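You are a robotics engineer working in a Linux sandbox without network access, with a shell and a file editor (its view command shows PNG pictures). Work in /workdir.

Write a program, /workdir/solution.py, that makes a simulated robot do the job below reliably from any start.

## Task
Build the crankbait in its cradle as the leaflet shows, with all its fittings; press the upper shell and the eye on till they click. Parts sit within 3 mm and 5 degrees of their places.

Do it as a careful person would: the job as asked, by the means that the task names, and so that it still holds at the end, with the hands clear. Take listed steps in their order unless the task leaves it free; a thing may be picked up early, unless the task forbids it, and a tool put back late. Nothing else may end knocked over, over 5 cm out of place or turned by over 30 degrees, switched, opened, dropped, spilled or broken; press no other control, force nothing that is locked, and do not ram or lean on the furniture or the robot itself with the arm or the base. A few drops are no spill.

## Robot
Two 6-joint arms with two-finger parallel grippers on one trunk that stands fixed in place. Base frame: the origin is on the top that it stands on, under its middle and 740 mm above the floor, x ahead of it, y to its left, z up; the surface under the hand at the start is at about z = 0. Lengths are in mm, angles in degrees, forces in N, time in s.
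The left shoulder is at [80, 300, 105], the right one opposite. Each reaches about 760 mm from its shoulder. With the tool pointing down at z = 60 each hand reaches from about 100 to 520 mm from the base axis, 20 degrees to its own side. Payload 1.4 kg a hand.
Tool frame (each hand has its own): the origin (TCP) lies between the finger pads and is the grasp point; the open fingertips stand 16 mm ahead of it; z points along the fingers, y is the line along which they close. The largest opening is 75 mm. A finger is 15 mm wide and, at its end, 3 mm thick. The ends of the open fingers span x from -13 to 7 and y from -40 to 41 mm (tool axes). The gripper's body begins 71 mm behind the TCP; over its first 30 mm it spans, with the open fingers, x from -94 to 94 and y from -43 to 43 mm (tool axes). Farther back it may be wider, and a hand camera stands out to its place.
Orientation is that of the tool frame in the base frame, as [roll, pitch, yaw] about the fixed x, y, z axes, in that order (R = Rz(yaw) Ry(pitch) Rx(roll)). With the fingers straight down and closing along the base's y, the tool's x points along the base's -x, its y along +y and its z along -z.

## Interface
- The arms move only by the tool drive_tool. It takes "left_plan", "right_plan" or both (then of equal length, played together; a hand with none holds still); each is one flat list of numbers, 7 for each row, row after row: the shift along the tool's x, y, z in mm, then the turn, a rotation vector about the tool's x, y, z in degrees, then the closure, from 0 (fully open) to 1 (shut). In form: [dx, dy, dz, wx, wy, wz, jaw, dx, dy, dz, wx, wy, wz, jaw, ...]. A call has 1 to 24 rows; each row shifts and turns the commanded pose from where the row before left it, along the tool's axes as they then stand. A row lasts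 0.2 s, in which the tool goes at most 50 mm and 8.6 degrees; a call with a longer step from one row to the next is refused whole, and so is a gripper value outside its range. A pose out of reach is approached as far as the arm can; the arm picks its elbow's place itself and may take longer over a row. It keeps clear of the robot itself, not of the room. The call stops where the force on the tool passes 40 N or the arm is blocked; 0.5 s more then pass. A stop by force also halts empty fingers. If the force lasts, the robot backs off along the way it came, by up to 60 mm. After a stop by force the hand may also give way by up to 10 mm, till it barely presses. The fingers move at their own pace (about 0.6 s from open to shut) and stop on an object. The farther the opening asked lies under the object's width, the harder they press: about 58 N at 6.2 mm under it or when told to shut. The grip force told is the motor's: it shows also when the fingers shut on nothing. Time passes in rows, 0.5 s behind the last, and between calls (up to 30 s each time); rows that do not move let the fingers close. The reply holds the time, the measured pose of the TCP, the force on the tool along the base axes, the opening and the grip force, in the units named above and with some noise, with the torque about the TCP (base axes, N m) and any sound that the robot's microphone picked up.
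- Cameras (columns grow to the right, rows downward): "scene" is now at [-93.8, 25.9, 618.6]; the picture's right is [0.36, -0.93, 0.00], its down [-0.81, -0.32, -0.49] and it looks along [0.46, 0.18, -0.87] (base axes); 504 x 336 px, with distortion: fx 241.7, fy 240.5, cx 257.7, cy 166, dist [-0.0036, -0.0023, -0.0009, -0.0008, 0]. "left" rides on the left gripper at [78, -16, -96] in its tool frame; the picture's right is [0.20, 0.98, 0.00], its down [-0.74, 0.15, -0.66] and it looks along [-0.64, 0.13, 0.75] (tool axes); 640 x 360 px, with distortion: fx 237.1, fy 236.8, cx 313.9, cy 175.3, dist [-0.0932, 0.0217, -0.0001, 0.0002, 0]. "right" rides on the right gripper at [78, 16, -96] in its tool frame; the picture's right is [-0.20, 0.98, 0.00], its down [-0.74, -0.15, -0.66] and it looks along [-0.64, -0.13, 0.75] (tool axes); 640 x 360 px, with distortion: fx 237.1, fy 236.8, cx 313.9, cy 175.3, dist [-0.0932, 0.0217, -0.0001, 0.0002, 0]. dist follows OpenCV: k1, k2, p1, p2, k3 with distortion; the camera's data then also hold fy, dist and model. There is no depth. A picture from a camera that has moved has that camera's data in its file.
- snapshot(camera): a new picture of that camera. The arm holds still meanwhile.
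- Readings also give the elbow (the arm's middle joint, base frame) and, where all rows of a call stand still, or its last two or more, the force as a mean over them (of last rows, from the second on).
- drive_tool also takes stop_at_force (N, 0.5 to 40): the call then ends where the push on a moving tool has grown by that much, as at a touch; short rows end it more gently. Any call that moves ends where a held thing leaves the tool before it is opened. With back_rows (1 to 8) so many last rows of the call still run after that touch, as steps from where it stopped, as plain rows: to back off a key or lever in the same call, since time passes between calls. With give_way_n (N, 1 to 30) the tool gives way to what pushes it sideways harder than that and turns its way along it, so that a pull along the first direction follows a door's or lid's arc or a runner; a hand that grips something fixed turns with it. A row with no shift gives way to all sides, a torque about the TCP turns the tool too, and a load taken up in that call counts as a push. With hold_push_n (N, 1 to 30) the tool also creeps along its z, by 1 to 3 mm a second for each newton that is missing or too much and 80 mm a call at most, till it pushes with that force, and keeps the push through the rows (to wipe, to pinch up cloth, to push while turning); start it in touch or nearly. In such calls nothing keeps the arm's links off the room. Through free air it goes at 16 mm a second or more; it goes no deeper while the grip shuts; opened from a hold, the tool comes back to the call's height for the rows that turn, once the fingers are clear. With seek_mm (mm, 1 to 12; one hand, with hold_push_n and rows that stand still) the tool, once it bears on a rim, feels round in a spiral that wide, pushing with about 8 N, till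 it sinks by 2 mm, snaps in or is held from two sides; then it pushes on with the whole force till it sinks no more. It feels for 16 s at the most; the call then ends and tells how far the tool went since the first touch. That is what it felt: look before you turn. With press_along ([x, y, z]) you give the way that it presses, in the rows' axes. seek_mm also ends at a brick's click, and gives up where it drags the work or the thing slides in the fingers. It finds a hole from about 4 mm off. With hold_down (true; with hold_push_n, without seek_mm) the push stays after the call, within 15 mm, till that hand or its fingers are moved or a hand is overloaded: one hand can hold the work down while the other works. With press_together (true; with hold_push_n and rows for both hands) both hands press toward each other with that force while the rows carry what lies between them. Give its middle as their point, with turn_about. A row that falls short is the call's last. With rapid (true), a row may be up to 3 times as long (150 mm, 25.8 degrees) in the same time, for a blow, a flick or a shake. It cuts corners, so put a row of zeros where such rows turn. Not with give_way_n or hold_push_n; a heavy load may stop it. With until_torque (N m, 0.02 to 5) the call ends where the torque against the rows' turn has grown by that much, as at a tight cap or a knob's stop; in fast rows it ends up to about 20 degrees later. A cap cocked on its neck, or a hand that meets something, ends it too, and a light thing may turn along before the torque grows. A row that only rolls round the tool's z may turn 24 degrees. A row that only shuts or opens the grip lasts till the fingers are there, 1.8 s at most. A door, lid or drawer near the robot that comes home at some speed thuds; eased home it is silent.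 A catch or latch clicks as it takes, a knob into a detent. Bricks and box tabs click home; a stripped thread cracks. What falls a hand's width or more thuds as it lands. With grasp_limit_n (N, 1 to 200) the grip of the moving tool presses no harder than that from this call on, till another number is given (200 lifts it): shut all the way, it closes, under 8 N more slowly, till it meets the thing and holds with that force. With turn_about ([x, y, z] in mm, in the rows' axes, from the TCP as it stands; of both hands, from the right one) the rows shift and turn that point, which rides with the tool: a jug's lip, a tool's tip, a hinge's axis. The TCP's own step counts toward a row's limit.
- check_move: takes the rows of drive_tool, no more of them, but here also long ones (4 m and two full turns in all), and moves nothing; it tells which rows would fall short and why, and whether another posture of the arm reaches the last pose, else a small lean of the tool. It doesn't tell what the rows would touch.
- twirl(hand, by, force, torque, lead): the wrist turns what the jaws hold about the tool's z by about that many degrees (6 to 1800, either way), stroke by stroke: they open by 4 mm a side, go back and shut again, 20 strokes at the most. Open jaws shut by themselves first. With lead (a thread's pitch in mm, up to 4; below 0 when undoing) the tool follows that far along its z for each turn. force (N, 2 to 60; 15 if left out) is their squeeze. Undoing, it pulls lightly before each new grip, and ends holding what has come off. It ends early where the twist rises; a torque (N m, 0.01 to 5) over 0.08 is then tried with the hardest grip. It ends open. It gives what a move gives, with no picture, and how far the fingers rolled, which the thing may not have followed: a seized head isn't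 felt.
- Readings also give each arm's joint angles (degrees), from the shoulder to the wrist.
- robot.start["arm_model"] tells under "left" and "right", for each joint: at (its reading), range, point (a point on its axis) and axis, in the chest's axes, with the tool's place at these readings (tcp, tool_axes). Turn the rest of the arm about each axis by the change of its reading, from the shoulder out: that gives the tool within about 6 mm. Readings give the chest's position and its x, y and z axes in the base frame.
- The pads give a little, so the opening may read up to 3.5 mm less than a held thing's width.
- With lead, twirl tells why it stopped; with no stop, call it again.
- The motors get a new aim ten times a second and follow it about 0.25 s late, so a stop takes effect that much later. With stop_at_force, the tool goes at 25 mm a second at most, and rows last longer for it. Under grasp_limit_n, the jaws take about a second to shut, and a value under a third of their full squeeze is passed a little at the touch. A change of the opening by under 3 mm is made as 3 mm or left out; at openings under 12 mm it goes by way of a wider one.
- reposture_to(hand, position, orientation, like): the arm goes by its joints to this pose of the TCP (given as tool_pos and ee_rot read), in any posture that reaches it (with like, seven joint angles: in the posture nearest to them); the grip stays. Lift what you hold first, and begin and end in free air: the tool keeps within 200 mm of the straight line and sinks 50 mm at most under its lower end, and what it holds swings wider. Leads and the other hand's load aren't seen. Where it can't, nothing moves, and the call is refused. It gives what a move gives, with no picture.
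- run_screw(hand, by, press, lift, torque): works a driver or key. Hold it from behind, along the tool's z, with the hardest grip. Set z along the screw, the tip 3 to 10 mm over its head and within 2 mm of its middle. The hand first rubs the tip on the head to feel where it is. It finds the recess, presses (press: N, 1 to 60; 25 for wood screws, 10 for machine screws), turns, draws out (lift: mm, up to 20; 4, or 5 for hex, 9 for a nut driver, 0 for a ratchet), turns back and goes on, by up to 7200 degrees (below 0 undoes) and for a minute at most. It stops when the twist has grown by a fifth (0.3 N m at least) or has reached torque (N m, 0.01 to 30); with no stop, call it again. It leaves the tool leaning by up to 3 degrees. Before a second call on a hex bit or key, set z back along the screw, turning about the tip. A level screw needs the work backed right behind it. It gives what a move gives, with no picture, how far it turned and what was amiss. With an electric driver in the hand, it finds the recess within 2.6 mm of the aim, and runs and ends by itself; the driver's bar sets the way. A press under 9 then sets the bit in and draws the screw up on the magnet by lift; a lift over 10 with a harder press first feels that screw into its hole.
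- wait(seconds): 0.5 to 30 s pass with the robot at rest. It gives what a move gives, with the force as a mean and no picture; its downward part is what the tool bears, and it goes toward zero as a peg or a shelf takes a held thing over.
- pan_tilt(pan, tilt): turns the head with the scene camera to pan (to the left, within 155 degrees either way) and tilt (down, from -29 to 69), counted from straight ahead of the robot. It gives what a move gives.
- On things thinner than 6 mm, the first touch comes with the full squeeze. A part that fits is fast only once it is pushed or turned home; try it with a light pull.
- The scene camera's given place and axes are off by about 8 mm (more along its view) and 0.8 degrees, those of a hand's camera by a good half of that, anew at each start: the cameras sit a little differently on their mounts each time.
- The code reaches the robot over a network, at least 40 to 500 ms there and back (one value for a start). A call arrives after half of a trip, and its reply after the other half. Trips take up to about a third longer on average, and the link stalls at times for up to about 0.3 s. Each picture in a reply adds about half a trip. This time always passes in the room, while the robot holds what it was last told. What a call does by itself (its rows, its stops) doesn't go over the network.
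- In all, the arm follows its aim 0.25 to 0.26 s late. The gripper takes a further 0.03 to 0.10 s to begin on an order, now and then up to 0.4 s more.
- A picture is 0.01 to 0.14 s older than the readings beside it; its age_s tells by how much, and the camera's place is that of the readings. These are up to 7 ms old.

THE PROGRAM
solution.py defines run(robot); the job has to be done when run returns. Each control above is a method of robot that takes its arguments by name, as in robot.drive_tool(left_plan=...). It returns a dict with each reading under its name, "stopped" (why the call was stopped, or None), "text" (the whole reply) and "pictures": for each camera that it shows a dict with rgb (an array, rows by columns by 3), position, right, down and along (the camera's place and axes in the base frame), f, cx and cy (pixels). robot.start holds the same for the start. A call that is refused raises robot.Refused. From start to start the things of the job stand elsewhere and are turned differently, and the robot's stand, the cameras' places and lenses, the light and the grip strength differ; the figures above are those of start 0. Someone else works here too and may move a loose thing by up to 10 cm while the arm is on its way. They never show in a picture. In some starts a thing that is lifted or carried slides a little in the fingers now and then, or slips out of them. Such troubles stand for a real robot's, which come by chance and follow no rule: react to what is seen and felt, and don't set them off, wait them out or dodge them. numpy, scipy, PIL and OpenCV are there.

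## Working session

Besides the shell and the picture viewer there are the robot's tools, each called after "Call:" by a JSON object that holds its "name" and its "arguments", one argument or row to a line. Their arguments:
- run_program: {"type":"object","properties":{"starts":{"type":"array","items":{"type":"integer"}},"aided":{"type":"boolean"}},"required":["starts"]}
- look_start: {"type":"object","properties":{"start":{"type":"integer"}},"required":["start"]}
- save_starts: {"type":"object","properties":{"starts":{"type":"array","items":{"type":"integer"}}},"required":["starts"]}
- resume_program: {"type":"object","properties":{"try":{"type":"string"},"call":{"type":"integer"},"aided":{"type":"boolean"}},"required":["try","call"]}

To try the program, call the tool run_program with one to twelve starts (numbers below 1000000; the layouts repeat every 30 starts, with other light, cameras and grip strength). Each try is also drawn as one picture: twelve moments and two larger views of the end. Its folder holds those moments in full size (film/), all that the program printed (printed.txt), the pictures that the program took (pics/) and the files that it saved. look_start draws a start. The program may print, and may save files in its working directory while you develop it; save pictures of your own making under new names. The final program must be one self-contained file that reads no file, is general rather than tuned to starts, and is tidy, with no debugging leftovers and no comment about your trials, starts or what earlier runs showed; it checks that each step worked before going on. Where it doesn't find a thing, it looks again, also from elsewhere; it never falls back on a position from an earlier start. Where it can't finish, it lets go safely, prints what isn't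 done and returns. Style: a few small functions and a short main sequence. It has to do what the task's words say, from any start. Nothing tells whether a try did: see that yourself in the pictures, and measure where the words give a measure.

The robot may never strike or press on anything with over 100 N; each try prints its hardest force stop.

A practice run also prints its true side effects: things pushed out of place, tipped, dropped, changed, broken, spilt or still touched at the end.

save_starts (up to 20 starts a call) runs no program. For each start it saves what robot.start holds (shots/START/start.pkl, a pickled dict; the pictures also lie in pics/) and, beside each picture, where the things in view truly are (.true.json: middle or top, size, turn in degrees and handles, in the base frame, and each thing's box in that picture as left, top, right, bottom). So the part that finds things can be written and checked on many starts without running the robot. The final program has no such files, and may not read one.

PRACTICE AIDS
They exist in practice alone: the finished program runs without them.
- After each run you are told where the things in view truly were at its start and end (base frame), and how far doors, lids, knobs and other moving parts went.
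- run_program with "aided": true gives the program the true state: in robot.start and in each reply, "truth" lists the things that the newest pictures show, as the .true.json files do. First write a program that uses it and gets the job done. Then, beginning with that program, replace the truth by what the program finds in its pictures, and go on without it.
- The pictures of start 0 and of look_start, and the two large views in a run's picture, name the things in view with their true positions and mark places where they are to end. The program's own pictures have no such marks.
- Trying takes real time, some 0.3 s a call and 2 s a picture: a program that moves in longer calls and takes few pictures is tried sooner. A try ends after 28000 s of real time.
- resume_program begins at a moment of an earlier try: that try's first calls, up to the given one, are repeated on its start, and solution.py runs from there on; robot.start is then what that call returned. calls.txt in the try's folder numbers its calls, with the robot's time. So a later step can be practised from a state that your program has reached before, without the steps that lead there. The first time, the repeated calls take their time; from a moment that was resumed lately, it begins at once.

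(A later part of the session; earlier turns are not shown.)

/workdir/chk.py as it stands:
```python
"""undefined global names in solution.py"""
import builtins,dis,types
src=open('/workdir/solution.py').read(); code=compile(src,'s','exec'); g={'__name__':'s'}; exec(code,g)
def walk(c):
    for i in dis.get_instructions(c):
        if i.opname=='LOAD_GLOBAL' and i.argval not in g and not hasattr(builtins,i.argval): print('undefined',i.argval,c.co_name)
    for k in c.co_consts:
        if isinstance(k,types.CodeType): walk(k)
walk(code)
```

Call:
{"name": "run_program", "arguments": {
  "starts": [9,3],
  "aided": true
}}

```text
start 9: the program ran to its end; ended at 2086 s after 694 calls; force stops 0; side effects: crank rattle1 is still touched; picture: runs/016_start9/film.png
truly, at the start (base frame, mm): lure cradle middle [290.0, 66.0, 11.0], turned -57.0 degrees; lower lure shell middle [236.0, 297.0, 10.0], turned 113.0 degrees; ballast weight middle [475.0, -212.0, 10.0], turned -122.0 degrees; rattle capsule middle [398.0, -287.0, 10.0], turned 119.0 degrees; hook hanger middle [228.0, -161.0, 23.0], turned -73.0 degrees; ballast weight middle [470.0, -274.0, 10.0], turned -154.0 degrees; rattle capsule middle [336.0, -194.0, 22.0], turned 28.0 degrees; hook hanger middle [243.0, -208.0, 23.0], turned -73.0 degrees; diving lip middle [298.0, -155.0, 26.0], turned -73.0 degrees; tail fin middle [264.0, -272.0, 23.0], turned -73.0 degrees; upper lure shell middle [427.0, 348.0, 25.0], turned -88.0 degrees; lure eye middle [330.0, -246.0, 22.0], turned -73.0 degrees; lure shell board middle [377.0, 345.0, 9.0], turned -87.0 degrees; lure fittings board middle [307.0, -206.0, 11.0], turned -73.0 degrees; blue t-shirt middle [354.0, 587.0, 30.0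], its own corners (two of the hem, then the upper outer ends) [[388.0, 700.0, 3.0], [296.0, 592.0, 2.0], [311.0, 578.0, 14.0], [429.0, 626.0, 1.0]], the middle of its top edge [325.0, 524.0, 5.0], 19% lying open; leaflet middle [606.0, 44.0, 133.0], turned -90.0 degrees
truly, at the end (base frame, mm): lure cradle middle [290.0, 66.0, 11.0], turned -57.0 degrees; lower lure shell middle [283.0, 76.0, 20.0], turned -58.0 degrees; ballast weight middle [281.0, 83.0, 23.0], turned 63.0 degrees; rattle capsule middle [398.0, -287.0, 10.0], turned 119.0 degrees; hook hanger middle [228.0, -161.0, 23.0], turned -73.0 degrees; ballast weight middle [269.0, 103.0, 23.0], turned -45.0 degrees; rattle capsule middle [197.0, 353.0, 194.0], turned 107.0 degrees; hook hanger middle [243.0, -208.0, 23.0], turned -73.0 degrees; diving lip middle [298.0, -155.0, 26.0], turned -73.0 degrees; tail fin middle [264.0, -272.0, 23.0], turned -73.0 degrees; upper lure shell middle [427.0, 348.0, 25.0], turned -88.0 degrees; lure eye middle [330.0, -246.0, 22.0], turned -73.0 degrees; lure shell board middle [377.0, 345.0, 9.0], turned -87.0 degrees; lure fittings board middle [307.0, -206.0, 11.0], turned -73.0 degrees; blue t-shirt middle [354.0, 587.0, 30.0], its own corners (two of the hem, then the upper outer ends) [[388.0, 700.0, 3.0], [296.0, 592.0, 2.0], [311.0, 578.0, 14.0], [429.0, 626.0, 1.0]], the middle of its top edge [325.0, 524.0, 5.0], 19% lying open
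solution.py:1072: RuntimeWarning: overflow encountered in multiply
  return 2 * cv2.distanceTransform(mask.astype(np.uint8), cv2.DIST_L2, 5)
#55 lower shell t=134
   in seat? lower shell [ 0.2  0.  -0.2] [-0.1 -0.  -0.1]
#86 weight 1 t=248
   rim [-2.5  2.   5.5]
the right arm does not reach there; trying again
the right arm does not reach there; trying again
   rim [-0.4  0.1  9.6]
   rim [-0.8  1.4 10.6]
the right arm does not reach there; trying again
the right arm does not reach there; trying again
   in seat? weight 1 [-1.  -0.3 -0.7] [ 2.4  7.8 -2.6]
the weight 1 is not where it was; trying again
   in seat? weight 1 [-2.8 -0.5 -1.7] [ -5.9  14.8 -14.2]
   rim [ 3.5 -0.7  5.2]
   rim [-5.5  4.4 10.4]
   rim [ 3.5 -1.1  3.4]
   rim [ 4.1 -2.5 14. ]
   rim [ 9.6 -4.7 14.8]
the weight 1 is not to be found; trying again
the weight 1 is not where it was; trying again
   in seat? weight 1 [ 1.4 -0.7 -1.8] [ -4.5 -13.4  -0.9]
the weight 1 is not where it was; trying again
   in seat? weight 1 [ 0.6 -1.   0.4] [-5.  -3.6 -8.1]
#386 weight 2 t=1187
   in seat? weight 2 [-1.  -0.8 -0.7] [ 2.6 12.5  9.8]
the weight 2 is not where it was; trying again
   in seat? weight 2 [-0.7  0.3 -1.9] [ -1.    9.7 -12.3]
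the fingers missed the weight 2; trying again
   in seat? weight 2 [-1.8  1.3 -2.4] [-0.5 10.9 -7. ]
   in seat? weight 2 [-0.6 -0.2 -1.8] [-0.8  9.3  0.8]
the weight 2 is not where it was; trying again
   in seat? weight 2 [-0.1 -0.3 -1.1] [-3.   6.5  0.2]
#484 rattle 1 t=1446
   rim [-0.8  3.6 13.8]
the right arm does not reach there; trying again
   in seat? rattle 1 [ 6.   3.6 -0.9] [   7.3    2.1 -161.8]
   rim [ 4.7 -3.1  5.8]
   in seat? rattle 1 [ 5.1  3.8 -0.7] [-5.7  2.  31.9]
the fingers missed the rattle 1; trying again
   in seat? rattle 1 [ 7.8  5.5 -1. ] [ -3.3 -12.1 -72.2]
the rattle 1 is not where it was; trying again
   in seat? rattle 1 [2.1 4.2 5.5] [ 112.6   26.5 -112.6]
no hand can move the rattle 1; trying again
no hand can move the rattle 1; trying again
no hand can move the rattle 1; trying again
no hand can move the rattle 1; trying again
no hand can move the rattle 1; trying again
Stopped: the rattle 1 would not go in. Not done: rattle 1, rattle 2, hanger 1, hanger 2, lip, fin, upper shell, eye

start 3: the program ran to its end; ended at 1856 s after 725 calls; force stops 0; side effects: none; picture: runs/016_start3/film.png
truly, at the start (base frame, mm): lure cradle middle [354.0, -40.0, 11.0], turned -4.0 degrees; lower lure shell middle [149.0, 185.0, 22.0], turned -86.0 degrees; ballast weight middle [231.0, -311.0, 10.0], turned -148.0 degrees; rattle capsule middle [450.0, -390.0, 10.0], turned 90.0 degrees; hook hanger middle [319.0, -178.0, 23.0], turned -96.0 degrees; ballast weight middle [354.0, -202.0, 22.0], turned 48.0 degrees; rattle capsule middle [441.0, -253.0, 22.0], turned -84.0 degrees; hook hanger middle [314.0, -228.0, 23.0], turned -96.0 degrees; diving lip middle [385.0, -200.0, 26.0], turned -96.0 degrees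; tail fin middle [309.0, -294.0, 23.0], turned -96.0 degrees; upper lure shell middle [345.0, 208.0, 23.0], turned 109.0 degrees; lure eye middle [379.0, -296.0, 22.0], turned -96.0 degrees; lure fittings board middle [374.0, -250.0, 11.0], turned -96.0 degrees; lure shell board middle [264.0, 216.0, 9.0], turned -113.0 degrees; blue t-shirt middle [354.0, 487.0, 30.0], its own corners (two of the hem, then the upper outer ends) [[388.0, 600.0, 3.0], [296.0, 492.0, 2.0], [311.0, 478.0, 14.0], [429.0, 526.0, 1.0]], the middle of its top edge [325.0, 424.0, 5.0], 19% lying open; leaflet middle [614.0, -121.0, 133.0], turned -91.0 degrees
truly, at the end (base frame, mm): lure cradle middle [354.0, -40.0, 11.0], turned -4.0 degrees; lower lure shell middle [341.0, -39.0, 20.0], turned -5.0 degrees; ballast weight middle [311.0, -34.0, 23.0], turned 123.0 degrees; rattle capsule middle [356.0, -36.0, 23.0], turned -29.0 degrees; hook hanger middle [183.0, -13.0, 1.0], turned -1.0 degrees; ballast weight middle [334.0, -36.0, 23.0], turned -91.0 degrees; rattle capsule middle [378.0, -39.0, 23.0], turned 83.0 degrees; hook hanger middle [314.0, -228.0, 23.0], turned -96.0 degrees; diving lip middle [385.0, -200.0, 26.0], turned -96.0 degrees; tail fin middle [309.0, -294.0, 23.0], turned -96.0 degrees; upper lure shell middle [345.0, 208.0, 23.0], turned 109.0 degrees; lure eye middle [379.0, -296.0, 22.0], turned -96.0 degrees; lure shell board middle [264.0, 216.0, 9.0], turned -113.0 degrees; blue t-shirt middle [354.0, 487.0, 30.0], its own corners (two of the hem, then the upper outer ends) [[388.0, 600.0, 3.0], [296.0, 492.0, 2.0], [311.0, 478.0, 14.0], [429.0, 526.0, 1.0]], the middle of its top edge [325.0, 424.0, 5.0], 19% lying open; lure fittings board middle [374.0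, -250.0, 11.0], turned -96.0 degrees
solution.py:1072: RuntimeWarning: overflow encountered in multiply
  return 2 * cv2.distanceTransform(mask.astype(np.uint8), cv2.DIST_L2, 5)
#59 lower shell t=139
   in seat? lower shell [ 0.4  0.2 -0.7] [-0.1 -0.   0.1]
#90 weight 1 t=246
   rim [-4.   3.3  4.8]
   in seat? weight 1 [ 3.3 -1.5 -4. ] [-17.6   6.1 129.9]
the weight 1 is not where it was; trying again
   in seat? weight 1 [ 4.  -1.9 -2.8] [ -2.4 -20.8 -37.1]
the weight 1 is not where it was; trying again
   in seat? weight 1 [ 2.9 -3.  -3. ] [ -9.7 -15.5 -29.5]
the weight 1 is not where it was; trying again
   in seat? weight 1 [ 0.6 -2.5 -1.8] [-12.5  -6.4 -50. ]
the weight 1 is not where it was; trying again
   in seat? weight 1 [-1.2 -1.2 -2.6] [-14.    6.8 -71.3]
the fingers missed the weight 1; trying again
   in seat? weight 1 [ 0.8 -0.   1.7] [ -7.8  -3.2 -19.6]
the weight 1 is not where it was; trying again
   in seat? weight 1 [-0.5  0.3 -1.1] [ -6.4   0.5 -62.8]
#197 weight 2 t=528
the weight 2 is not where it was; trying again
   rim [0.8 0.3 8.4]
   in seat? weight 2 [ 0.2 -0.2 -0.1] [ -2.9  -4.6 -33.9]
#246 rattle 1 t=667
   rim [ 4.3 -2.1  6.5]
   rim [-6.   5.2 15. ]
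   rim [ 4.6 -1.7 12. ]
   rim [ 2.  -3.5 10.4]
   in seat? rattle 1 [-0.4 -0.  -0.8] [  1.    0.8 -26.7]
#307 rattle 2 t=852
the rattle 2 is not where it was; trying again
the right arm does not reach there; trying again
   in seat? rattle 2 [ 0.9 -0.2 -0.7] [ 2.6 -2.5 -3.7]
#372 hanger 1 t=1033
   in seat? hanger 1 [-0.1 -0.2  3. ] [-0.   0.   1.4]
   rim [1.2 1.7 7.7]
   rim [-0.2  0.7  3.1]
   rim [-0.2  1.   3.1]
   rim [0.1 1.1 2. ]
   rim [0.3 0.8 2.8]
   rim [0.  1.4 3.2]
   rim [0.5 1.9 3.3]
   rim [0.4 1.3 2.9]
   rim [-0.5  0.8  1.7]
   rim [0.2 1.3 4.3]
   rim [-0.1  1.3  3.2]
   rim [0.1 0.6 2. ]
   rim [0.2 0.8 4.6]
the right arm does not reach there; trying again
   rim [1.4 0.6 3.5]
   rim [0.8 1.1 4.2]
   in seat? hanger 1 [-0.4 -0.5  3. ] [ 0.  -0.   0.5]
  #641 hanger 1 stopped in row 2 (right hand): the held thing left the tool; the commanded pose is now the measured one []
the hanger 1 slipped out; trying again
  #700 hanger 1 stopped in row 1 (right hand): the held thing left the tool; the commanded pose is now the measured one []
the fingers missed the hanger 1; trying again
Stopped: the hanger 1 would not go in. Not done: hanger 1, hanger 2, lip, fin, upper shell, eye
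```

```bash
cd /workdir && wc -l src/*.py && cat mk.sh && cat src/a_geo.py src/b_shape.py src/c_models.py
```

```text
   80 src/a_geo.py
   82 src/b_shape.py
  126 src/c_models.py
  189 src/d_fit.py
  225 src/e_arm.py
  105 src/f_parts.py
   95 src/g_bench.py
  147 src/h_plan.py
  225 src/i_find.py
  179 src/j_skills.py
   56 src/z_main.py
 1509 total
#!/bin/bash
# mk.sh exp.py : experiment build; mk.sh : final build
if [ -n "$1" ]; then cat src/[a-z]_*.py x_common.py "$@" > solution.py; else cat src/[a-z]_*.py > solution.py; fi
python3 -c "import ast;ast.parse(open('solution.py').read())"
python3 chk.py
"""Builds the crankbait in its cradle, in the order of the leaflet.

Every thing is found by fitting its drawn shape to the edges in a hand camera's
picture. The arms are steered by those fits, since their own readings are off by
more than the half millimetre of play that the fittings have.
Lengths are in mm, angles in degrees; poses are 4 x 4 matrices.
"""
import contextlib
import itertools

import cv2
import numpy as np
from scipy.linalg import block_diag
from scipy.ndimage import gaussian_filter1d
from scipy.spatial import ConvexHull
from scipy.spatial.transform import Rotation

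norm = np.linalg.norm
UP = np.array([0., 0., 1.])


class Trouble(Exception):
    """A step did not work."""


# ---------------------------------------------------------------- poses

def step(v):
    """The pose made of a shift v[:3] and a rotation vector v[3:]."""
    T = np.eye(4)
    T[:3, :3] = cv2.Rodrigues(np.radians(np.array(v[3:], float)))[0]
    T[:3, 3] = v[:3]
    return T


def unstep(T):
    return np.r_[T[:3, 3], Rotation.from_matrix(T[:3, :3]).as_rotvec(degrees=True)]


def at(x=0., y=0., z=0., yaw=0.):
    return step([x, y, z, 0, 0, yaw])


def turn(x=0., y=0., z=0.):
    return step([0, 0, 0, x, y, z])


def frame(axes, origin):
    u, _, vt = np.linalg.svd(np.array(axes, float).T)
    T = at(*origin)
    T[:3, :3] = u @ vt
    return T


def inv(T):
    R = np.eye(4)
    R[:3, :3] = T[:3, :3].T
    R[:3, 3] = -T[:3, 3] @ T[:3, :3]
    return R


def moved(T, points):
    return np.asarray(points, float) @ T[:3, :3].T + T[:3, 3]


def unit(v):
    return v / (norm(v, axis=-1, keepdims=True) + 1e-12)


def yaw_of(T):
    return np.degrees(np.arctan2(T[1, 0], T[0, 0]))


def tilt_of(T):
    return np.degrees(np.arccos(np.clip(T[2, 2], -1, 1)))


def wrap(angle):
    return (angle + 180) % 360 - 180


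# ---------------------------------------------------------------- shapes

def level(outline, z):
    return np.c_[np.array(outline, float), np.full(len(outline), z)]


def closed(outline, z):
    return level([*outline, outline[0]], z)


def prism(outline, low, high):
    return np.vstack([level(outline, low), level(outline, high)])


def box(x0, x1, y0, y1):
    return [(x0, y0), (x1, y0), (x1, y1), (x0, y1)]


def circle(x, y, radius, n=16):
    a = np.arange(n) * 2 * np.pi / n
    return np.c_[x + radius * np.cos(a), y + radius * np.sin(a)]


def lathe(*rings):
    return np.vstack([level(circle(0, 0, radius, 24), z) for radius, z in rings])


def along(starts, ends, gap):
    """Points about a gap apart on the given segments, with their directions."""
    count = np.maximum(1, np.round(norm(ends - starts, axis=1) / gap)).astype(int)
    k = np.repeat(np.arange(len(count)), count)
    part = (np.arange(len(k)) - (np.cumsum(count) - count)[k] + .5) / count[k]
    return starts[k] + part[:, None] * (ends - starts)[k], unit(ends - starts)[k]


class Shape:
    """Convex solids, and lines drawn on them.

    A tint is the change of colour across an edge, from the inside outward or
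    from the left of a line to its right; all zero if it may be any. Supports
    are further solids whose own edges are not looked for.
    """

    def __init__(self, colour, solids, tint=None, lines=(), gap=1., supports=()):
        self.solids, self.supports = [np.array(s, float) for s in solids], list(supports)
        self.faces = [np.unique(ConvexHull(s).equations.round(6), axis=0) for s in self.solids]
        self.colour, self.tint, self.gap = colour, tint, gap
        inner = np.vstack([s.mean(0) + k * (s - s.mean(0)) for s in self.supports[:1] or self.solids for k in (.75, .45)])
        self.inner = inner[::len(inner) // 50 + 1]
        self.corners = np.vstack(self.solids + self.supports)
        self.middle, self.marks = (self.corners.min(0) + self.corners.max(0)) / 2, []
        for line, line_tint in lines:
            points, ways = along(line[:-1], line[1:], gap)
            self.marks.append((points, ways, np.tile(line_tint, (len(points), 1))))

    def hides(self, eye, points, margin=0., short=.6):
        """Which of the points have this shape between them and the eye."""
        rays = points - eye
        end = 1 - short / norm(rays, axis=1)
        hidden = np.zeros(len(points), bool)
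        for faces in self.faces:
            rate = rays @ faces[:, :3].T + 1e-9
            meet = (margin - faces[:, 3] - faces[:, :3] @ eye) / rate
            enter = np.where(rate < 0, meet, 0).max(1)
            hidden |= enter < np.minimum(np.where(rate > 0, meet, np.inf).min(1), end)
        return hidden

    def edges(self, eye):
        """Points, directions and tints of the edges that show from the eye."""
        found = [(p[k], w[k], t[k]) for p, w, t in self.marks for k in [~self.hides(eye, p)]]
        for solid in self.solids if self.tint is not None else ():
            ahead = unit(solid.mean(0) - eye)
            side = unit(np.cross(ahead, [.31, .53, .79]))
            flat = (solid - eye) @ np.c_[side, np.cross(side, ahead)] / ((solid - eye) @ ahead)[:, None]
            rim = solid[cv2.convexHull(flat.astype(np.float32), returnPoints=False).ravel()]
            points, ways = along(rim, np.roll(rim, -1, 0), self.gap)
            outside = points + .3 * unit(np.cross(points - eye, ways))
            k = ~self.hides(eye, outside, short=-1000)
            found.append((points[k], ways[k], np.tile(self.tint, (k.sum(), 1))))
        return [np.vstack(column) for column in zip(*found)]



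# ---------------------------------------------------------------- the things

ANY, LIGHTER = (0, 0, 0), (1, 1, 1)
# A colour is a range of log(red / green) and of log(blue / green), both counted from the mat's.
MAT, WOOD = [(-.08, .075), (-.09, .06)], [(.3, .56), (-.36, -.02)]
GREY, CREAM, GREEN = [(.13, .28), (.1, .25)], [(.15, .3), (-.05, .09)], [(-.6, .5), (-1.6, -.38)]
BRASS, YELLOW = [(.1, .8), (-2, -.45)], [(.2, .65), (-2.5, -.5)]
ORANGE, RED = [(.5, 1.4), (-1.4, .05)], [(.75, 2), (-.22, .3)]
FLANK = np.array([(-80, 3), (-77, 8), (-70, 14.5), (-58, 21), (-42, 25.5), (-25, 27), (-5, 26.5),
                  (17, 23.6), (38, 19.6), (58, 15.2), (80, 10)])
OUTLINE = np.vstack([FLANK * (1, -1), FLANK[::-1]])
POCKETS = [(-30, 2, 7.6), (-7, 2, 7.6), (15, 4, 6.1), (36, 3, 6.1)]
RECESSES = [(-19, -16.9), (24, -12.4)]
SLIT = at(-52.4, -9.3, 0, 225)
SOCKET = (-60.5, 4)
SLAB = prism(box(-90, 90, -100, 100), 0, 12)


def half_width(x):
    return np.interp(x, *FLANK.T)


def belly(x0, x1):
    return [(x, -half_width(x)) for x in (x0, *(x for x in FLANK[:, 0] if x0 < x < x1), x1)]


def lower_shell():
    """Origin in the middle of the flat face; x toward the tail, the belly at -y."""
    rim = [(-80, 3), *belly(-80, -63.5)], [*belly(-60.5, -21.5)]
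    for (x, y), end in zip(RECESSES, (21.5, 80)):
        rim[1].extend((x + u, y + v) for u, v in [(-2.5, -3.5), (-8.5, -3.5), (-8.5, 3.5),
                                                  (8.5, 3.5), (8.5, -3.5), (2.5, -3.5)])
        rim[1].extend(belly(x + 2.5, end))
    tail = [(80, 3.5), (71.5, 3.5), (71.5, 7), (64.5, 7)]
    rim[1].extend([*np.array(tail) * (1, -1), *tail[::-1], *FLANK[::-1]])
    slit = moved(SLIT, level([(11, -1.75), (0, -1.75), (0, 1.75), (11, 1.75)], 0))
    lines = [level(r, 0) for r in rim] + [slit] + [closed(circle(*p)[::-1], 0) for p in POCKETS]
    pegs = [prism(circle(x, y, 2.5, 8), 0, 5) for x, y in [(-48, 11), (54, 0)]]
    return Shape(CREAM, [prism(OUTLINE, -14, 0), *pegs], lines=[(line, (-.6, -.6, -1)) for line in lines], gap=1.5)


def upper_shell():
    """Origin in the middle of the flat face, which lies downward."""
    body = np.vstack([prism(OUTLINE, 0, 7.6), level(OUTLINE * (.996, .972), 11.5), level(OUTLINE * (.96, .885), 14)])
    lines = [(closed(circle(*SOCKET, 6.5, 24), 14), (-.5, 1, -.5))]
    for x in -28 + 18.1 * np.arange(6):
        y = .8 * half_width(x)
        lines += [(level([(x + 3, -6), (x + 1.9, 0), (x + 1.9 + .098 * y, y)], 14), (.3, 1, 0)),
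                  (level([(x - 1 - .156 * y, y), (x - 1, 0), (x + 1.1, -6)], 14), (.3, 1, 0))]
    return Shape(GREEN, [body], ANY, lines, gap=2)


def cradle():
    """Origin on the table under the shell's middle."""
    pins = [prism(circle(x, y, 4, 12), 10, 18) for x, y in
            [(-84.5, 0), (-40, 30.5), (-40, -30.5), (48, 22.2), (48, -22.2)]]
    lines = [(closed(box(-112, 135.5, -49, 49), 10), (-1, 0, -.6)), (closed(OUTLINE, 10), ANY)]
    return Shape(GREY, [*pins, prism(box(80.7, 111, -5, 5), 10, 21)], LIGHTER, lines, 2.5,
                 [prism(box(-113, 137, -50, 50), 0, 10)])


def board():
    """The board of the fittings; origin on the table under its middle."""
    rings = [prism(circle(x, 70, radius, 24), 12.3, 16.4) for x, radius in [(-68, 12), (-22, 12), (24, 10.5), (68, 10.5)]]
    rails = prism(box(-67, -37, 0, 12), 12, 18)
    return Shape(WOOD, rings, (1, .5, 0), [(closed(box(-89.5, 89.5, -99.5, 99.5), 11.7), (-1, 0, 0))], 2.5, [SLAB, rails])


def hanger():
    """Origin under the middle of the T head; the ring lies toward -y."""
    turns = np.radians(np.linspace(-19, -341, 18))
    ring = np.c_[6.1 * np.sin(turns), 6.1 * np.cos(turns) - 17.5]
    rim = [*ring, (2, -3), (8, -3), (8, 3), (-8, 3), (-8, -3), (-2, -3)]
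    solids = [prism(p, 0, 2.5) for p in (box(-8, 8, -3, 3), box(-2, 2, -13, 0), ring)]
    lines = closed(rim, 2.5), closed(circle(0, -17.5, 3.5)[::-1], 2.5)
    return Shape(GREY, solids, lines=[(line, (-.3, -.5, -1)) for line in lines], gap=.7)


def fin():
    """Origin under the front of the T head; the blade lies toward +x."""
    blades = [[(17, -side), (17, 8 * side), (45, 22 * side), (59, 22 * side), (49, 0)] for side in (1, -1)]
    return Shape(RED, [prism(p, 0, 3) for p in (box(0, 6, -6.5, 6.5), box(1, 18, -3, 3), *blades)], (-.28, 1, 0))


def lip():
    """Stands on edge; origin in the middle of the tab's end, the blade toward +x."""
    half = np.array([(15.3, 10.8), (21, 14), (40, 14), (46, 9.8), (48, 0)])
    plates = box(0, 17, -10.8, 10.8), [*half, *half * (1, -1)]
    return Shape(ORANGE, [prism(p, -1.4, 1.4)[:, [0, 2, 1]] for p in plates], (-1, 1.2, -.3))


def eye():
    body = lathe((4.7, 0), (5.9, 2), (6, 4.5), (5.7, 7), (4.3, 8))
    return Shape(YELLOW, [body], (-.2, -.5, 1), [(closed(circle(0, 0, 3.3), 8), (1, 1, 0))], gap=.7)


def slug(radius, colour, tint):
    """A weight or rattle; origin in the middle of its foot."""
    rim = circle(0, 0, radius - .7, 24)
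    ends = [(closed(rim, 20), (-.5, -.5, -1)), (closed(rim[::-1], 0), (-.5, -.5, -1))] if colour is GREY else []
    return Shape(colour, [lathe((radius - 1, 0), (radius, 1), (radius, 19), (radius - 1, 20))], tint, ends, .8)


def fingers(opening):
    """The two fingers, in the tool frame."""
    cuts = [(16, 7, -4.5, 0, 0, 2.8), (-9, 6.4, -27, .8, 1.2, 7.7), (-30, 6.5, -47, 1.6, 2.4, 16.2)]
    solids = []
    for side in (1, -1):
        rings = [[(x, side * (opening / 2 + y), z) for x, y in [(near, a), (near, thick), (far, b), (far, b + 2)]]
                 for z, near, far, a, b, thick in cuts]
        solids += [rings[0] + rings[1], rings[1] + rings[2]]
    return Shape(None, solids, ANY, gap=1.5)


def palm(opening):
    """What of the hand lies behind the fingers and may stand in a picture."""
    return Shape(None, [[(x, side * (opening / 2 + y), z) for z, far, thick in [(-29, -47, 17), (-46, -70, 30), (-75, -70, 30)]
                   for x in (9, far) for y in (0, thick)] for side in (1, -1)] + [prism(box(-94, 9, -50, 50), -100, -44)])


LOWER, UPPER, CRADLE, BOARD = lower_shell(), upper_shell(), cradle(), board()
RINGS = Shape(None, BOARD.solids, LIGHTER, gap=2)
HANGER, FIN, LIP, EYE = hanger(), fin(), lip(), eye()
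WEIGHT, RATTLE = slug(7, GREY, ANY), slug(5.5, BRASS, (-.25, 0, 1))
```

```bash
cd /workdir && cat src/d_fit.py src/e_arm.py
```

```text
# ---------------------------------------------------------------- fitting shapes to pictures

SURE = .45


class Picture:
    """A picture, where its camera stood, and what stands in the way in it."""

    def __init__(self, data, camera=None):
        self.rgb = data['rgb'].astype(np.float32)
        self.light = (self.rgb / 255) ** 2.2
        self.focal = np.array([data['f'], data.get('fy', data['f'])])
        self.centre = np.array([data['cx'], data['cy']])
        self.lens = np.array(data.get('dist', np.zeros(5)), float)
        self.size = np.array(self.rgb.shape[1::-1])
        told = frame([data['right'], data['down'], data['along']], data['position'])
        self.camera = told if camera is None else camera
        self.screens, self.above = [], None
        logs = np.log(cv2.GaussianBlur(self.rgb, (0, 0), .7) + 8)
        self.hue = logs[..., ::2] - logs[..., 1:2]
        self.hue -= np.median(self.hue[within(self.hue, [(-.5, -.1), (-.4, .1)]) & (self.rgb[..., 1] > 40)], axis=0)

    def likeness(self, shape, T, shifts=np.zeros((1, 2))):
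        """The share of a shape that has its colour, at each shift."""
        points = moved(T, shape.inner)
        uv = self.pixels(points[self.shows(points, but=shape)])
        if shape.colour is None or len(uv) < 5:
            return np.ones(len(shifts))
        return within(sample(self.hue, uv[:, None] + shifts), shape.colour).mean(0)

    @property
    def eye(self):
        return self.camera[:3, 3]

    def pixels(self, points):
        p = moved(inv(self.camera), points)
        depth = np.maximum(p[..., 2], 1e-3)
        x, y = np.clip(p[..., 0] / depth, -3, 3), np.clip(p[..., 1] / depth, -3, 3)
        k1, k2, p1, p2, _ = self.lens
        r = x * x + y * y
        grow = 1 + k1 * r + k2 * r * r
        return np.stack([x * grow + 2 * p1 * x * y + p2 * (r + 2 * x * x),
                         y * grow + 2 * p2 * x * y + p1 * (r + 2 * y * y)], -1) * self.focal + self.centre

    def rays(self, pixels):
        K = np.diag([*self.focal, 1.])
        K[:2, 2] = self.centre
        flat = cv2.undistortPointsIter(np.array(pixels, float).reshape(-1, 1, 2), K, self.lens,
                                       None, None, (3, 30, 1e-6))[:, 0]
        return unit(np.c_[flat, np.ones(len(flat))] @ self.camera[:3, :3].T)

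    def on_level(self, pixels, z):
        rays = self.rays(pixels)
        return self.eye + rays * (z - self.eye[2]) / np.minimum(rays[:, 2:], -1e-3)

    def shows(self, points, but=None, border=4):
        """Which points are in the frame and behind none of the screens."""
        uv = self.pixels(points)
        seen = ((uv > border) & (uv < self.size - 1 - border)).all(1)
        for shape, T, margin in self.screens:
            if shape is not but:
                seen &= ~shape.hides(moved(inv(T), self.eye), moved(inv(T), points), margin)
        return seen

    def edges(self, shape, T):
        """A shape's visible edges: their points on it, pixels, normals and tints."""
        points, ways, tints = shape.edges(moved(inv(T), self.eye))
        k = self.shows(moved(T, points), but=shape)
        uv = self.pixels(moved(T, points[k]))
        way = unit(self.pixels(moved(T, points[k] + .1 * ways[k])) - uv)
        return points[k], uv, np.c_[-way[:, 1], way[:, 0]], tints[k]


def within(hue, colour):
    return ((hue > np.array(colour)[:, 0]) & (hue < np.array(colour)[:, 1])).all(-1)


def sample(image, uv, how=cv2.INTER_LINEAR):
    uv = uv.astype(np.float32)
    return cv2.remap(image, uv[..., 0], uv[..., 1], how, borderMode=cv2.BORDER_REPLICATE)


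def contrast(slope, tints):
    """The strength of colour slopes (edge, place, colour) of the kind that the tints ask."""
    wanted = np.einsum('ijk,ik->ij', slope, unit(tints))
    return np.where(tints.any(1)[:, None], wanted, norm(slope, axis=2))


def find_edges(picture, uv, normals, tints, reach):
    """How far along each normal the edge truly lies, and how much to trust that."""
    s = np.arange(-reach - 3, reach + 3.01, .25)
    line = uv[:, None] + s[:, None] * normals[:, None]
    aside = normals[:, None, ::-1] * [.6, -.6]
    light = sum(sample(picture.light, line + k * aside, cv2.INTER_CUBIC) for k in (-1, 0, 1)) / 3
    shade = np.maximum(light, 1e-6) ** (1 / 2.2) * 255
    strength = contrast(4 * gaussian_filter1d(shade, 2, axis=1, order=1), tints)
    peak = (strength >= np.roll(strength, 1, 1)) & (strength >= np.roll(strength, -1, 1)) & (abs(s) <= reach)
    rank = np.sqrt(np.maximum(strength, 0)) * np.exp(-.7 * (s / reach) ** 2) * peak
    k, rows = rank.argmax(1), np.arange(len(uv))
    slope = gaussian_filter1d(light, 2, axis=1, order=1)
    inside = shade[rows, np.maximum(k - 8, 0)] + 10
    kind = np.where(tints.any(1)[:, None], tints / inside ** 1.2, slope[rows, k])
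    slope = np.maximum(np.einsum('ijk,ik->ij', slope, kind), 0) + 1e-15
    offset = s[k]
    for _ in range(4):
        weight = slope * np.exp(-.5 * (s - offset[:, None]) ** 2)
        offset = weight @ s / weight.sum(1)
    trust = np.clip((strength[rows, k] - 2.5) / 8, 0, 1) * peak[rows, k] * (abs(offset - s[k]) < 1)
    glare = ((shade.min(2) > 250) & (abs(s - offset[:, None]) < 2)).any(1)
    return offset, trust * np.where(glare, .3, 1)


class Fit:
    """A pose, the share of the edges that bear it out, and how well it is known."""

    def __init__(self, T, score=0., count=0, cov=None):
        self.T, self.score, self.count, self.cov = T, score, count, cov


def best(fits):
    return max(fits, key=lambda found: found.score, default=Fit(None))


def spread(*sigmas):
    return np.diag(np.square(np.array(sigmas, float)))


def upright(T, *sigmas):
    """A spread along the base's axes, told in the axes of a pose."""
    R = block_diag(T[:3, :3], T[:3, :3])
    return R.T @ spread(*sigmas) @ R


def fit(views, T, cov, reaches=(4, 3, 2, 1.5), prior=None):
    """Moves a pose till its shape's edges lie on those in the views (picture, shape).

    A seventh unknown takes up that all edges may seem a little too far out.
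    """
    prior = T if prior is None else prior
    firmness = np.linalg.inv(block_diag(cov, .15 ** 2))
    for reach in reaches:
        J, miss, trust = [np.zeros((0, 7))], [[]], [[]]
        for picture, shape in views:
            points, uv, normals, tints = picture.edges(shape, T)
            if len(points):
                offset, weight = find_edges(picture, uv, normals, tints, reach)
                J.append(np.stack([((picture.pixels(moved(T @ step(d), points)) - uv) * normals).sum(1) / .01
                                   for d in .01 * np.eye(6)] + [np.ones(len(uv))], 1))
                miss.append(offset)
                trust.append(weight)
        J, miss, trust = np.vstack(J), np.concatenate(miss), np.concatenate(trust)
        off, change = np.r_[unstep(inv(prior) @ T), 0], np.zeros(7)
        for width in np.geomspace(reach, max(.3, reach / 5), 5):
            weight = trust / (1 + ((miss - J @ change) / width) ** 2) ** 2 / .4 ** 2
            H = J.T @ (weight[:, None] * J) + firmness
            change = np.linalg.solve(H, J.T @ (weight * miss) - firmness @ off)
        T = T @ step(change[:6])
    agree = np.minimum(1, 2 * trust) * np.exp(-((miss - J @ change) / .8) ** 4)
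    colour = min(1, 6 * views[0][0].likeness(views[0][1], T)[0])
    return Fit(T, colour * agree.sum() / max(len(agree), 15), len(agree), np.linalg.inv(H)[:6, :6])


def slide(picture, shape, T, reach):
    """The best shift of a shape across the picture, up to a reach in pixels: (score, pose)."""
    points, uv, normals, tints = picture.edges(shape, T)
    if len(points) < 10:
        return 0., T
    k = np.linspace(0, len(points) - 1, min(len(points), 120)).astype(int)
    uv, normals, tints = uv[k], normals[k], tints[k]
    stride = 1 if reach < 16 else 2
    s = np.arange(-reach, reach + 1, stride)
    shifts = np.stack(np.meshgrid(s, s), -1).reshape(-1, 2)
    soft = cv2.GaussianBlur(picture.rgb, (0, 0), .5 + .6 * stride)
    spots = uv[:, None] + shifts
    slope = (sample(soft, spots + normals[:, None]) - sample(soft, spots - normals[:, None])) / 2
    score = np.tanh(contrast(slope, tints) / 7).mean(0) - .05 * (shifts ** 2).sum(1) / reach ** 2
    score += .8 * np.minimum(picture.likeness(shape, T, shifts), .25)
    a, b = picture.rays([uv.mean(0), uv.mean(0) + shifts[score.argmax()]])
    return score.max(), at(*picture.eye) @ turn(*np.degrees(np.cross(a, b))) @ at(*-picture.eye) @ T


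def locate(picture, shape, guesses, cov, reach=12, keep=3):
    """The best fit of a shape near any of the guessed poses, with a spread in its own axes or sigmas in the base's."""
    slid = sorted(((*slide(picture, shape, T, reach), T) for T in guesses), key=lambda s: -s[0])
    fits = [fit([(picture, shape)], T, cov if np.ndim(cov) == 2 else upright(guess, *cov), (6, 4, 3, 2, 1.5), guess)
            for _, T, guess in slid[:keep]]
    return best(fits)



# ---------------------------------------------------------------- the arms

DOWN = turn(y=180)
JOINTS = [0, 1, 3, 4, 5, 6]
SLACK = np.array([.25, .7, .6, .5, .5, .5])
WIGGLE = np.outer([*np.linspace(2.1, .9, 10) * (-1) ** np.arange(10), 0], [.3, .7, -.55, .5, .55, .5])


def hand(x, y, z, yaw=0., lean=0.):
    """A tool pose with the fingers down, leaning toward the heading yaw."""
    return at(x, y, z, yaw) @ turn(y=-lean) @ DOWN


class Errors:
    """A Kalman filter for the gap between the arms' readings and the truth.

    For each arm it holds the joints' zeros and sag, the base's and the tool's
    offset, and a drift that holds only near the last posture. For each landmark
    it holds x, y and yaw.
    """
    ARM = np.array([1, 1.5, 1.5, 2.5, 2, 1.5, 0, 1, 1.5, 3, 3, 0, 3, 3, 3, .5, .7, .05,
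                    1, 1, 2, .5, .5, .5, .7, .7, .7, .2, .2, .2])

    def __init__(self):
        self.x, self.cov = np.zeros(0), np.zeros((0, 0))

    def add(self, values, sigmas):
        self.x, self.cov = np.r_[self.x, values], block_diag(self.cov, spread(*sigmas))
        return np.arange(len(self.x) - len(values), len(self.x))

    def fade(self, slots, kept, sigmas):
        scale = np.ones(len(self.x))
        scale[slots] = kept
        self.x, self.cov = self.x * scale, self.cov * np.outer(scale, scale)
        self.cov[slots, slots] += (1 - kept ** 2) * sigmas ** 2

    def learn(self, miss, noise):
        """Takes in that miss() should be zero, unless that is too unlikely."""
        def miss_at(x):
            self.x = x
            return miss()

        old = x = self.x
        for _ in range(2):
            now = miss_at(x)
            J = np.array([miss_at(x + d) - now for d in .01 * np.eye(len(x))]).T / .01
            surprise, firmness = now + J @ (old - x), np.linalg.inv(J @ self.cov @ J.T + noise)
            gain = self.cov @ J.T @ firmness
            x = old - gain @ surprise
        likely = surprise @ firmness @ surprise < 80
        self.x, self.cov = (x, self.cov - gain @ J @ self.cov) if likely else (old, self.cov)
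        return likely


class Mark:
    """The place of a landmark, kept in the filter."""

    def __init__(self, errors, T):
        self.errors, self.slots = errors, errors.add([*T[:2, 3], yaw_of(T)], [20, 20, 8])

    @property
    def T(self):
        x, y, yaw = self.errors.x[self.slots]
        return at(x, y, 0, yaw)


class Linkage:
    """An arm's joints. Angles and poses may come in stacks."""

    def __init__(self, model, chest):
        self.rest, self.range, axes, points = (np.array(model[k], float)[JOINTS] for k in ('at', 'range', 'axis', 'point'))
        self.axes, self.points = unit(axes), points + chest
        self.tool = frame(model['tool_axes'], np.add(model['tcp'], chest))
        self.twists = np.zeros((6, 4, 4))
        self.twists[:, :3, :3] = np.cross(np.eye(3), self.axes[:, None])
        self.twists[:, :3, 3] = np.cross(self.points, self.axes)
        base, shoulder, elbow, hinge, swivel, roll = self.points
        wrist = roll + self.axes[5] * ((swivel - roll) @ self.axes[5])
        self.wrist = inv(self.tool) @ [*wrist, 1]
        self.shoulder = (shoulder - base)[2] + 1j * norm((shoulder - base)[:2])
        self.senses = np.sign(self.axes[range(6), [2, 1, 1, 1, 0, 2]])
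        self.lengths = norm(elbow - shoulder), norm(hinge - elbow), norm(wrist - hinge)

    def chain(self, q):
        """The tool's pose, and each joint's axis and place."""
        a = np.radians(q - self.rest)[..., None, None]
        links = np.eye(4) + np.sin(a) * self.twists + (1 - np.cos(a)) * (self.twists @ self.twists)
        for j in range(1, 6):
            links[..., j, :, :] = links[..., j - 1, :, :] @ links[..., j, :, :]
        axes, points = ((links[..., :3, :3] @ v[..., None])[..., 0] for v in (self.axes, self.points))
        return links[..., 5, :, :] @ self.tool, axes, points + links[..., :3, 3]

    def pose(self, q, errors=None):
        """The tool's pose as it reads or, given the arm's errors, as it truly is."""
        T, axes, points = self.chain(q)
        if errors is None:
            return T
        lever = np.cross(axes, (T @ [-30, 0, -110, 1])[..., None, :3] - points)[..., 2] / 300
        bent = self.chain(q + errors[:6] + errors[6:12] * lever)[0]
        return step(errors[12:18]) @ bent @ step(errors[18:24] + errors[24:])

    def bends(self, T):
        """The angles between the links for a pose, by the plain geometry of the arm."""
        wrist = (T @ self.wrist)[..., :3] - self.points[0]
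        heading = np.arctan2(wrist[..., 1], wrist[..., 0])
        x, y, z = ((T[..., 0, k] + 1j * T[..., 1, k]) * np.exp(-1j * heading) for k in range(3))
        pitch = np.arctan2(-z.real, -T[..., 2, 2])
        upper, fore, drop = self.lengths
        reach = wrist[..., 2] + 1j * norm(wrist[..., :2], axis=-1) - self.shoulder + drop * np.exp(1j * pitch)
        elbow = np.arccos(np.clip((abs(reach) ** 2 - upper ** 2 - fore ** 2) / (2 * upper * fore), -1, 1))
        lift = np.angle(reach / (upper + fore * np.exp(1j * elbow)))
        swivel, roll = np.arctan2(z.imag, np.hypot(z.real, T[..., 2, 2])), np.arctan2(-x.imag, y.imag)
        return self.senses * np.degrees(np.stack([heading, lift, elbow, pitch - lift - elbow, swivel, roll], -1))

    def solve(self, T, errors=None, rounds=5):
        """The angles for a pose, and the room that they have."""
        zero, aim = self.rest - self.bends(self.tool), T
        for _ in range(rounds):
            aim = aim @ np.linalg.solve(self.pose(zero + self.bends(aim), errors), T)
        q = zero + self.bends(aim)
        return q, self.room(q, aim)

    def room(self, q, T):
        """How many degrees a posture keeps from the limits, a stretched elbow and the wrist over the base."""
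        out = norm(((T @ self.wrist)[..., :3] - self.points[0])[..., :2], axis=-1)
        ends = np.minimum(q - self.range[:, 0], self.range[:, 1] - q).min(-1)
        return np.minimum(ends, np.minimum((q[..., 2] - 25) / 2, (out - 45) / 4))


class Arm:
    """One arm, steered in its joints: q is where they read, aim where they are told to go."""

    def __init__(self, robot, side, errors):
        self.robot, self.side, self.errors = robot, side, errors
        self.links = Linkage(robot.start['arm_model'][side], robot.start['chest position'])
        self.slots = errors.add(0 * Errors.ARM, Errors.ARM)
        self.read(robot.start)
        self.aim, self.seen_at, self.trim, self.jaw, self.load = self.q, self.q, np.zeros(6), 0., None
        self.mount = inv(self.links.pose(self.q)) @ Picture(robot.start['pictures'][side]).camera
        self.told_mount, self.parked, self.clicks, self.gripping = self.mount, False, 0, 0.

    def read(self, reply):
        T = at(*reply[self.side + '_tool_pos'])
        T[:3, :3] = Rotation.from_euler('xyz', reply[self.side + '_ee_rot'], degrees=True).as_matrix()
        self.q = self.links.solve(T)[0]
        self.opening, self.push = reply[self.side + '_opening'], reply[self.side + '_contact_force'][2]

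    def pose(self, q):
        return self.links.pose(q, self.errors.x[self.slots])

    @property
    def T(self):
        return self.pose(self.q)

    def solve(self, T, rounds=4):
        return self.links.solve(T, self.errors.x[self.slots], rounds)

    def rows(self, path):
        """Rows that take the aim through these angles; steps that are too long are halved."""
        path = np.vstack([self.aim, *path])
        while True:
            poses = self.links.pose(path)
            rows = np.array([[*unstep(inv(a) @ b), self.jaw] for a, b in zip(poses, poses[1:])])
            long = np.nonzero((norm(rows[:, :3], axis=1) > 45) | (norm(rows[:, 3:6], axis=1) > 8.3))[0]
            if not len(long):
                return rows
            path = np.insert(path, long + 1, (path[long] + path[long + 1]) / 2, axis=0)

    def play(self, path, **options):
        """Runs the joints through these angles; false if the arm was stopped."""
        path = np.clip(np.array(path) - self.trim, *(self.links.range + (.3, -.3)).T)
        rows, self.parked = self.rows(path), False
        for k in range(0, len(rows), 24):
            reply = self.robot.drive_tool(**{self.side + '_plan': rows[k:k + 24].ravel().tolist()}, **options)
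            self.read(reply)
            self.clicks += 'click' in reply['text']
            halted = reply['stopped'] or 'out of reach' in reply['text']
            self.aim = self.q if halted or 'hold_push_n' in options else path[-1]
            if self.load and self.opening < self.gripping / 2:
                raise Trouble(f'the {self.load.name} slipped out')
            if halted:
                return False
        return True

    def line(self, T, pace=12):
        """Angles along the straight way to a pose."""
        start = self.T
        way = unstep(inv(start) @ T)
        count = int(max(norm(way[:3]) / pace, norm(way[3:]) / 5)) + 1
        path, room = self.solve(np.array([start @ step(way * (k + 1) / count) for k in range(count)]))
        if room[-1] < -1.5:
            raise Trouble(f'the {self.side} arm does not reach there')
        return path

    def lead(self, path):
        """A path with each joint led by as much as its friction holds it back."""
        return path + SLACK * np.clip((path - np.vstack([self.q, path[:-1]])) * len(path) / .1, -1, 1)

    def move(self, T, pace=12):
        path = self.line(T, pace)
        return self.play([*self.lead(path), self.lead(path)[-1], path[-1]])

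    def settle(self, T, free=True):
        """Goes to a pose exactly: a dying wiggle of all joints gets past their friction."""
        for _ in range(3):
            path = self.line(T)
            self.play([*self.lead(path), *(path[-1] + WIGGLE * self.links.senses)])
            miss = np.clip(self.q - path[-1], -1.5, 1.5) * free
            self.trim = self.trim + miss * np.where(abs(miss) > .45, .8, .3)
            if abs(miss).max() < .55:
                break

    def set_jaws(self, opening, force=200):
        self.jaw = float(np.clip(1 - opening / 75, 0, 1))
        self.play([self.aim + self.trim], grasp_limit_n=force)

    def snapshot(self):
        picture = Picture(self.robot.snapshot(camera=self.side)['pictures'][self.side])
        picture.arm = self
        picture.q = self.q = self.links.solve(picture.camera @ inv(self.told_mount))[0]
        self.errors.fade(self.slots[24:], .8 * np.exp(-norm(self.q - self.seen_at) / 25), Errors.ARM[24:])
        self.seen_at = self.q
        return picture
```

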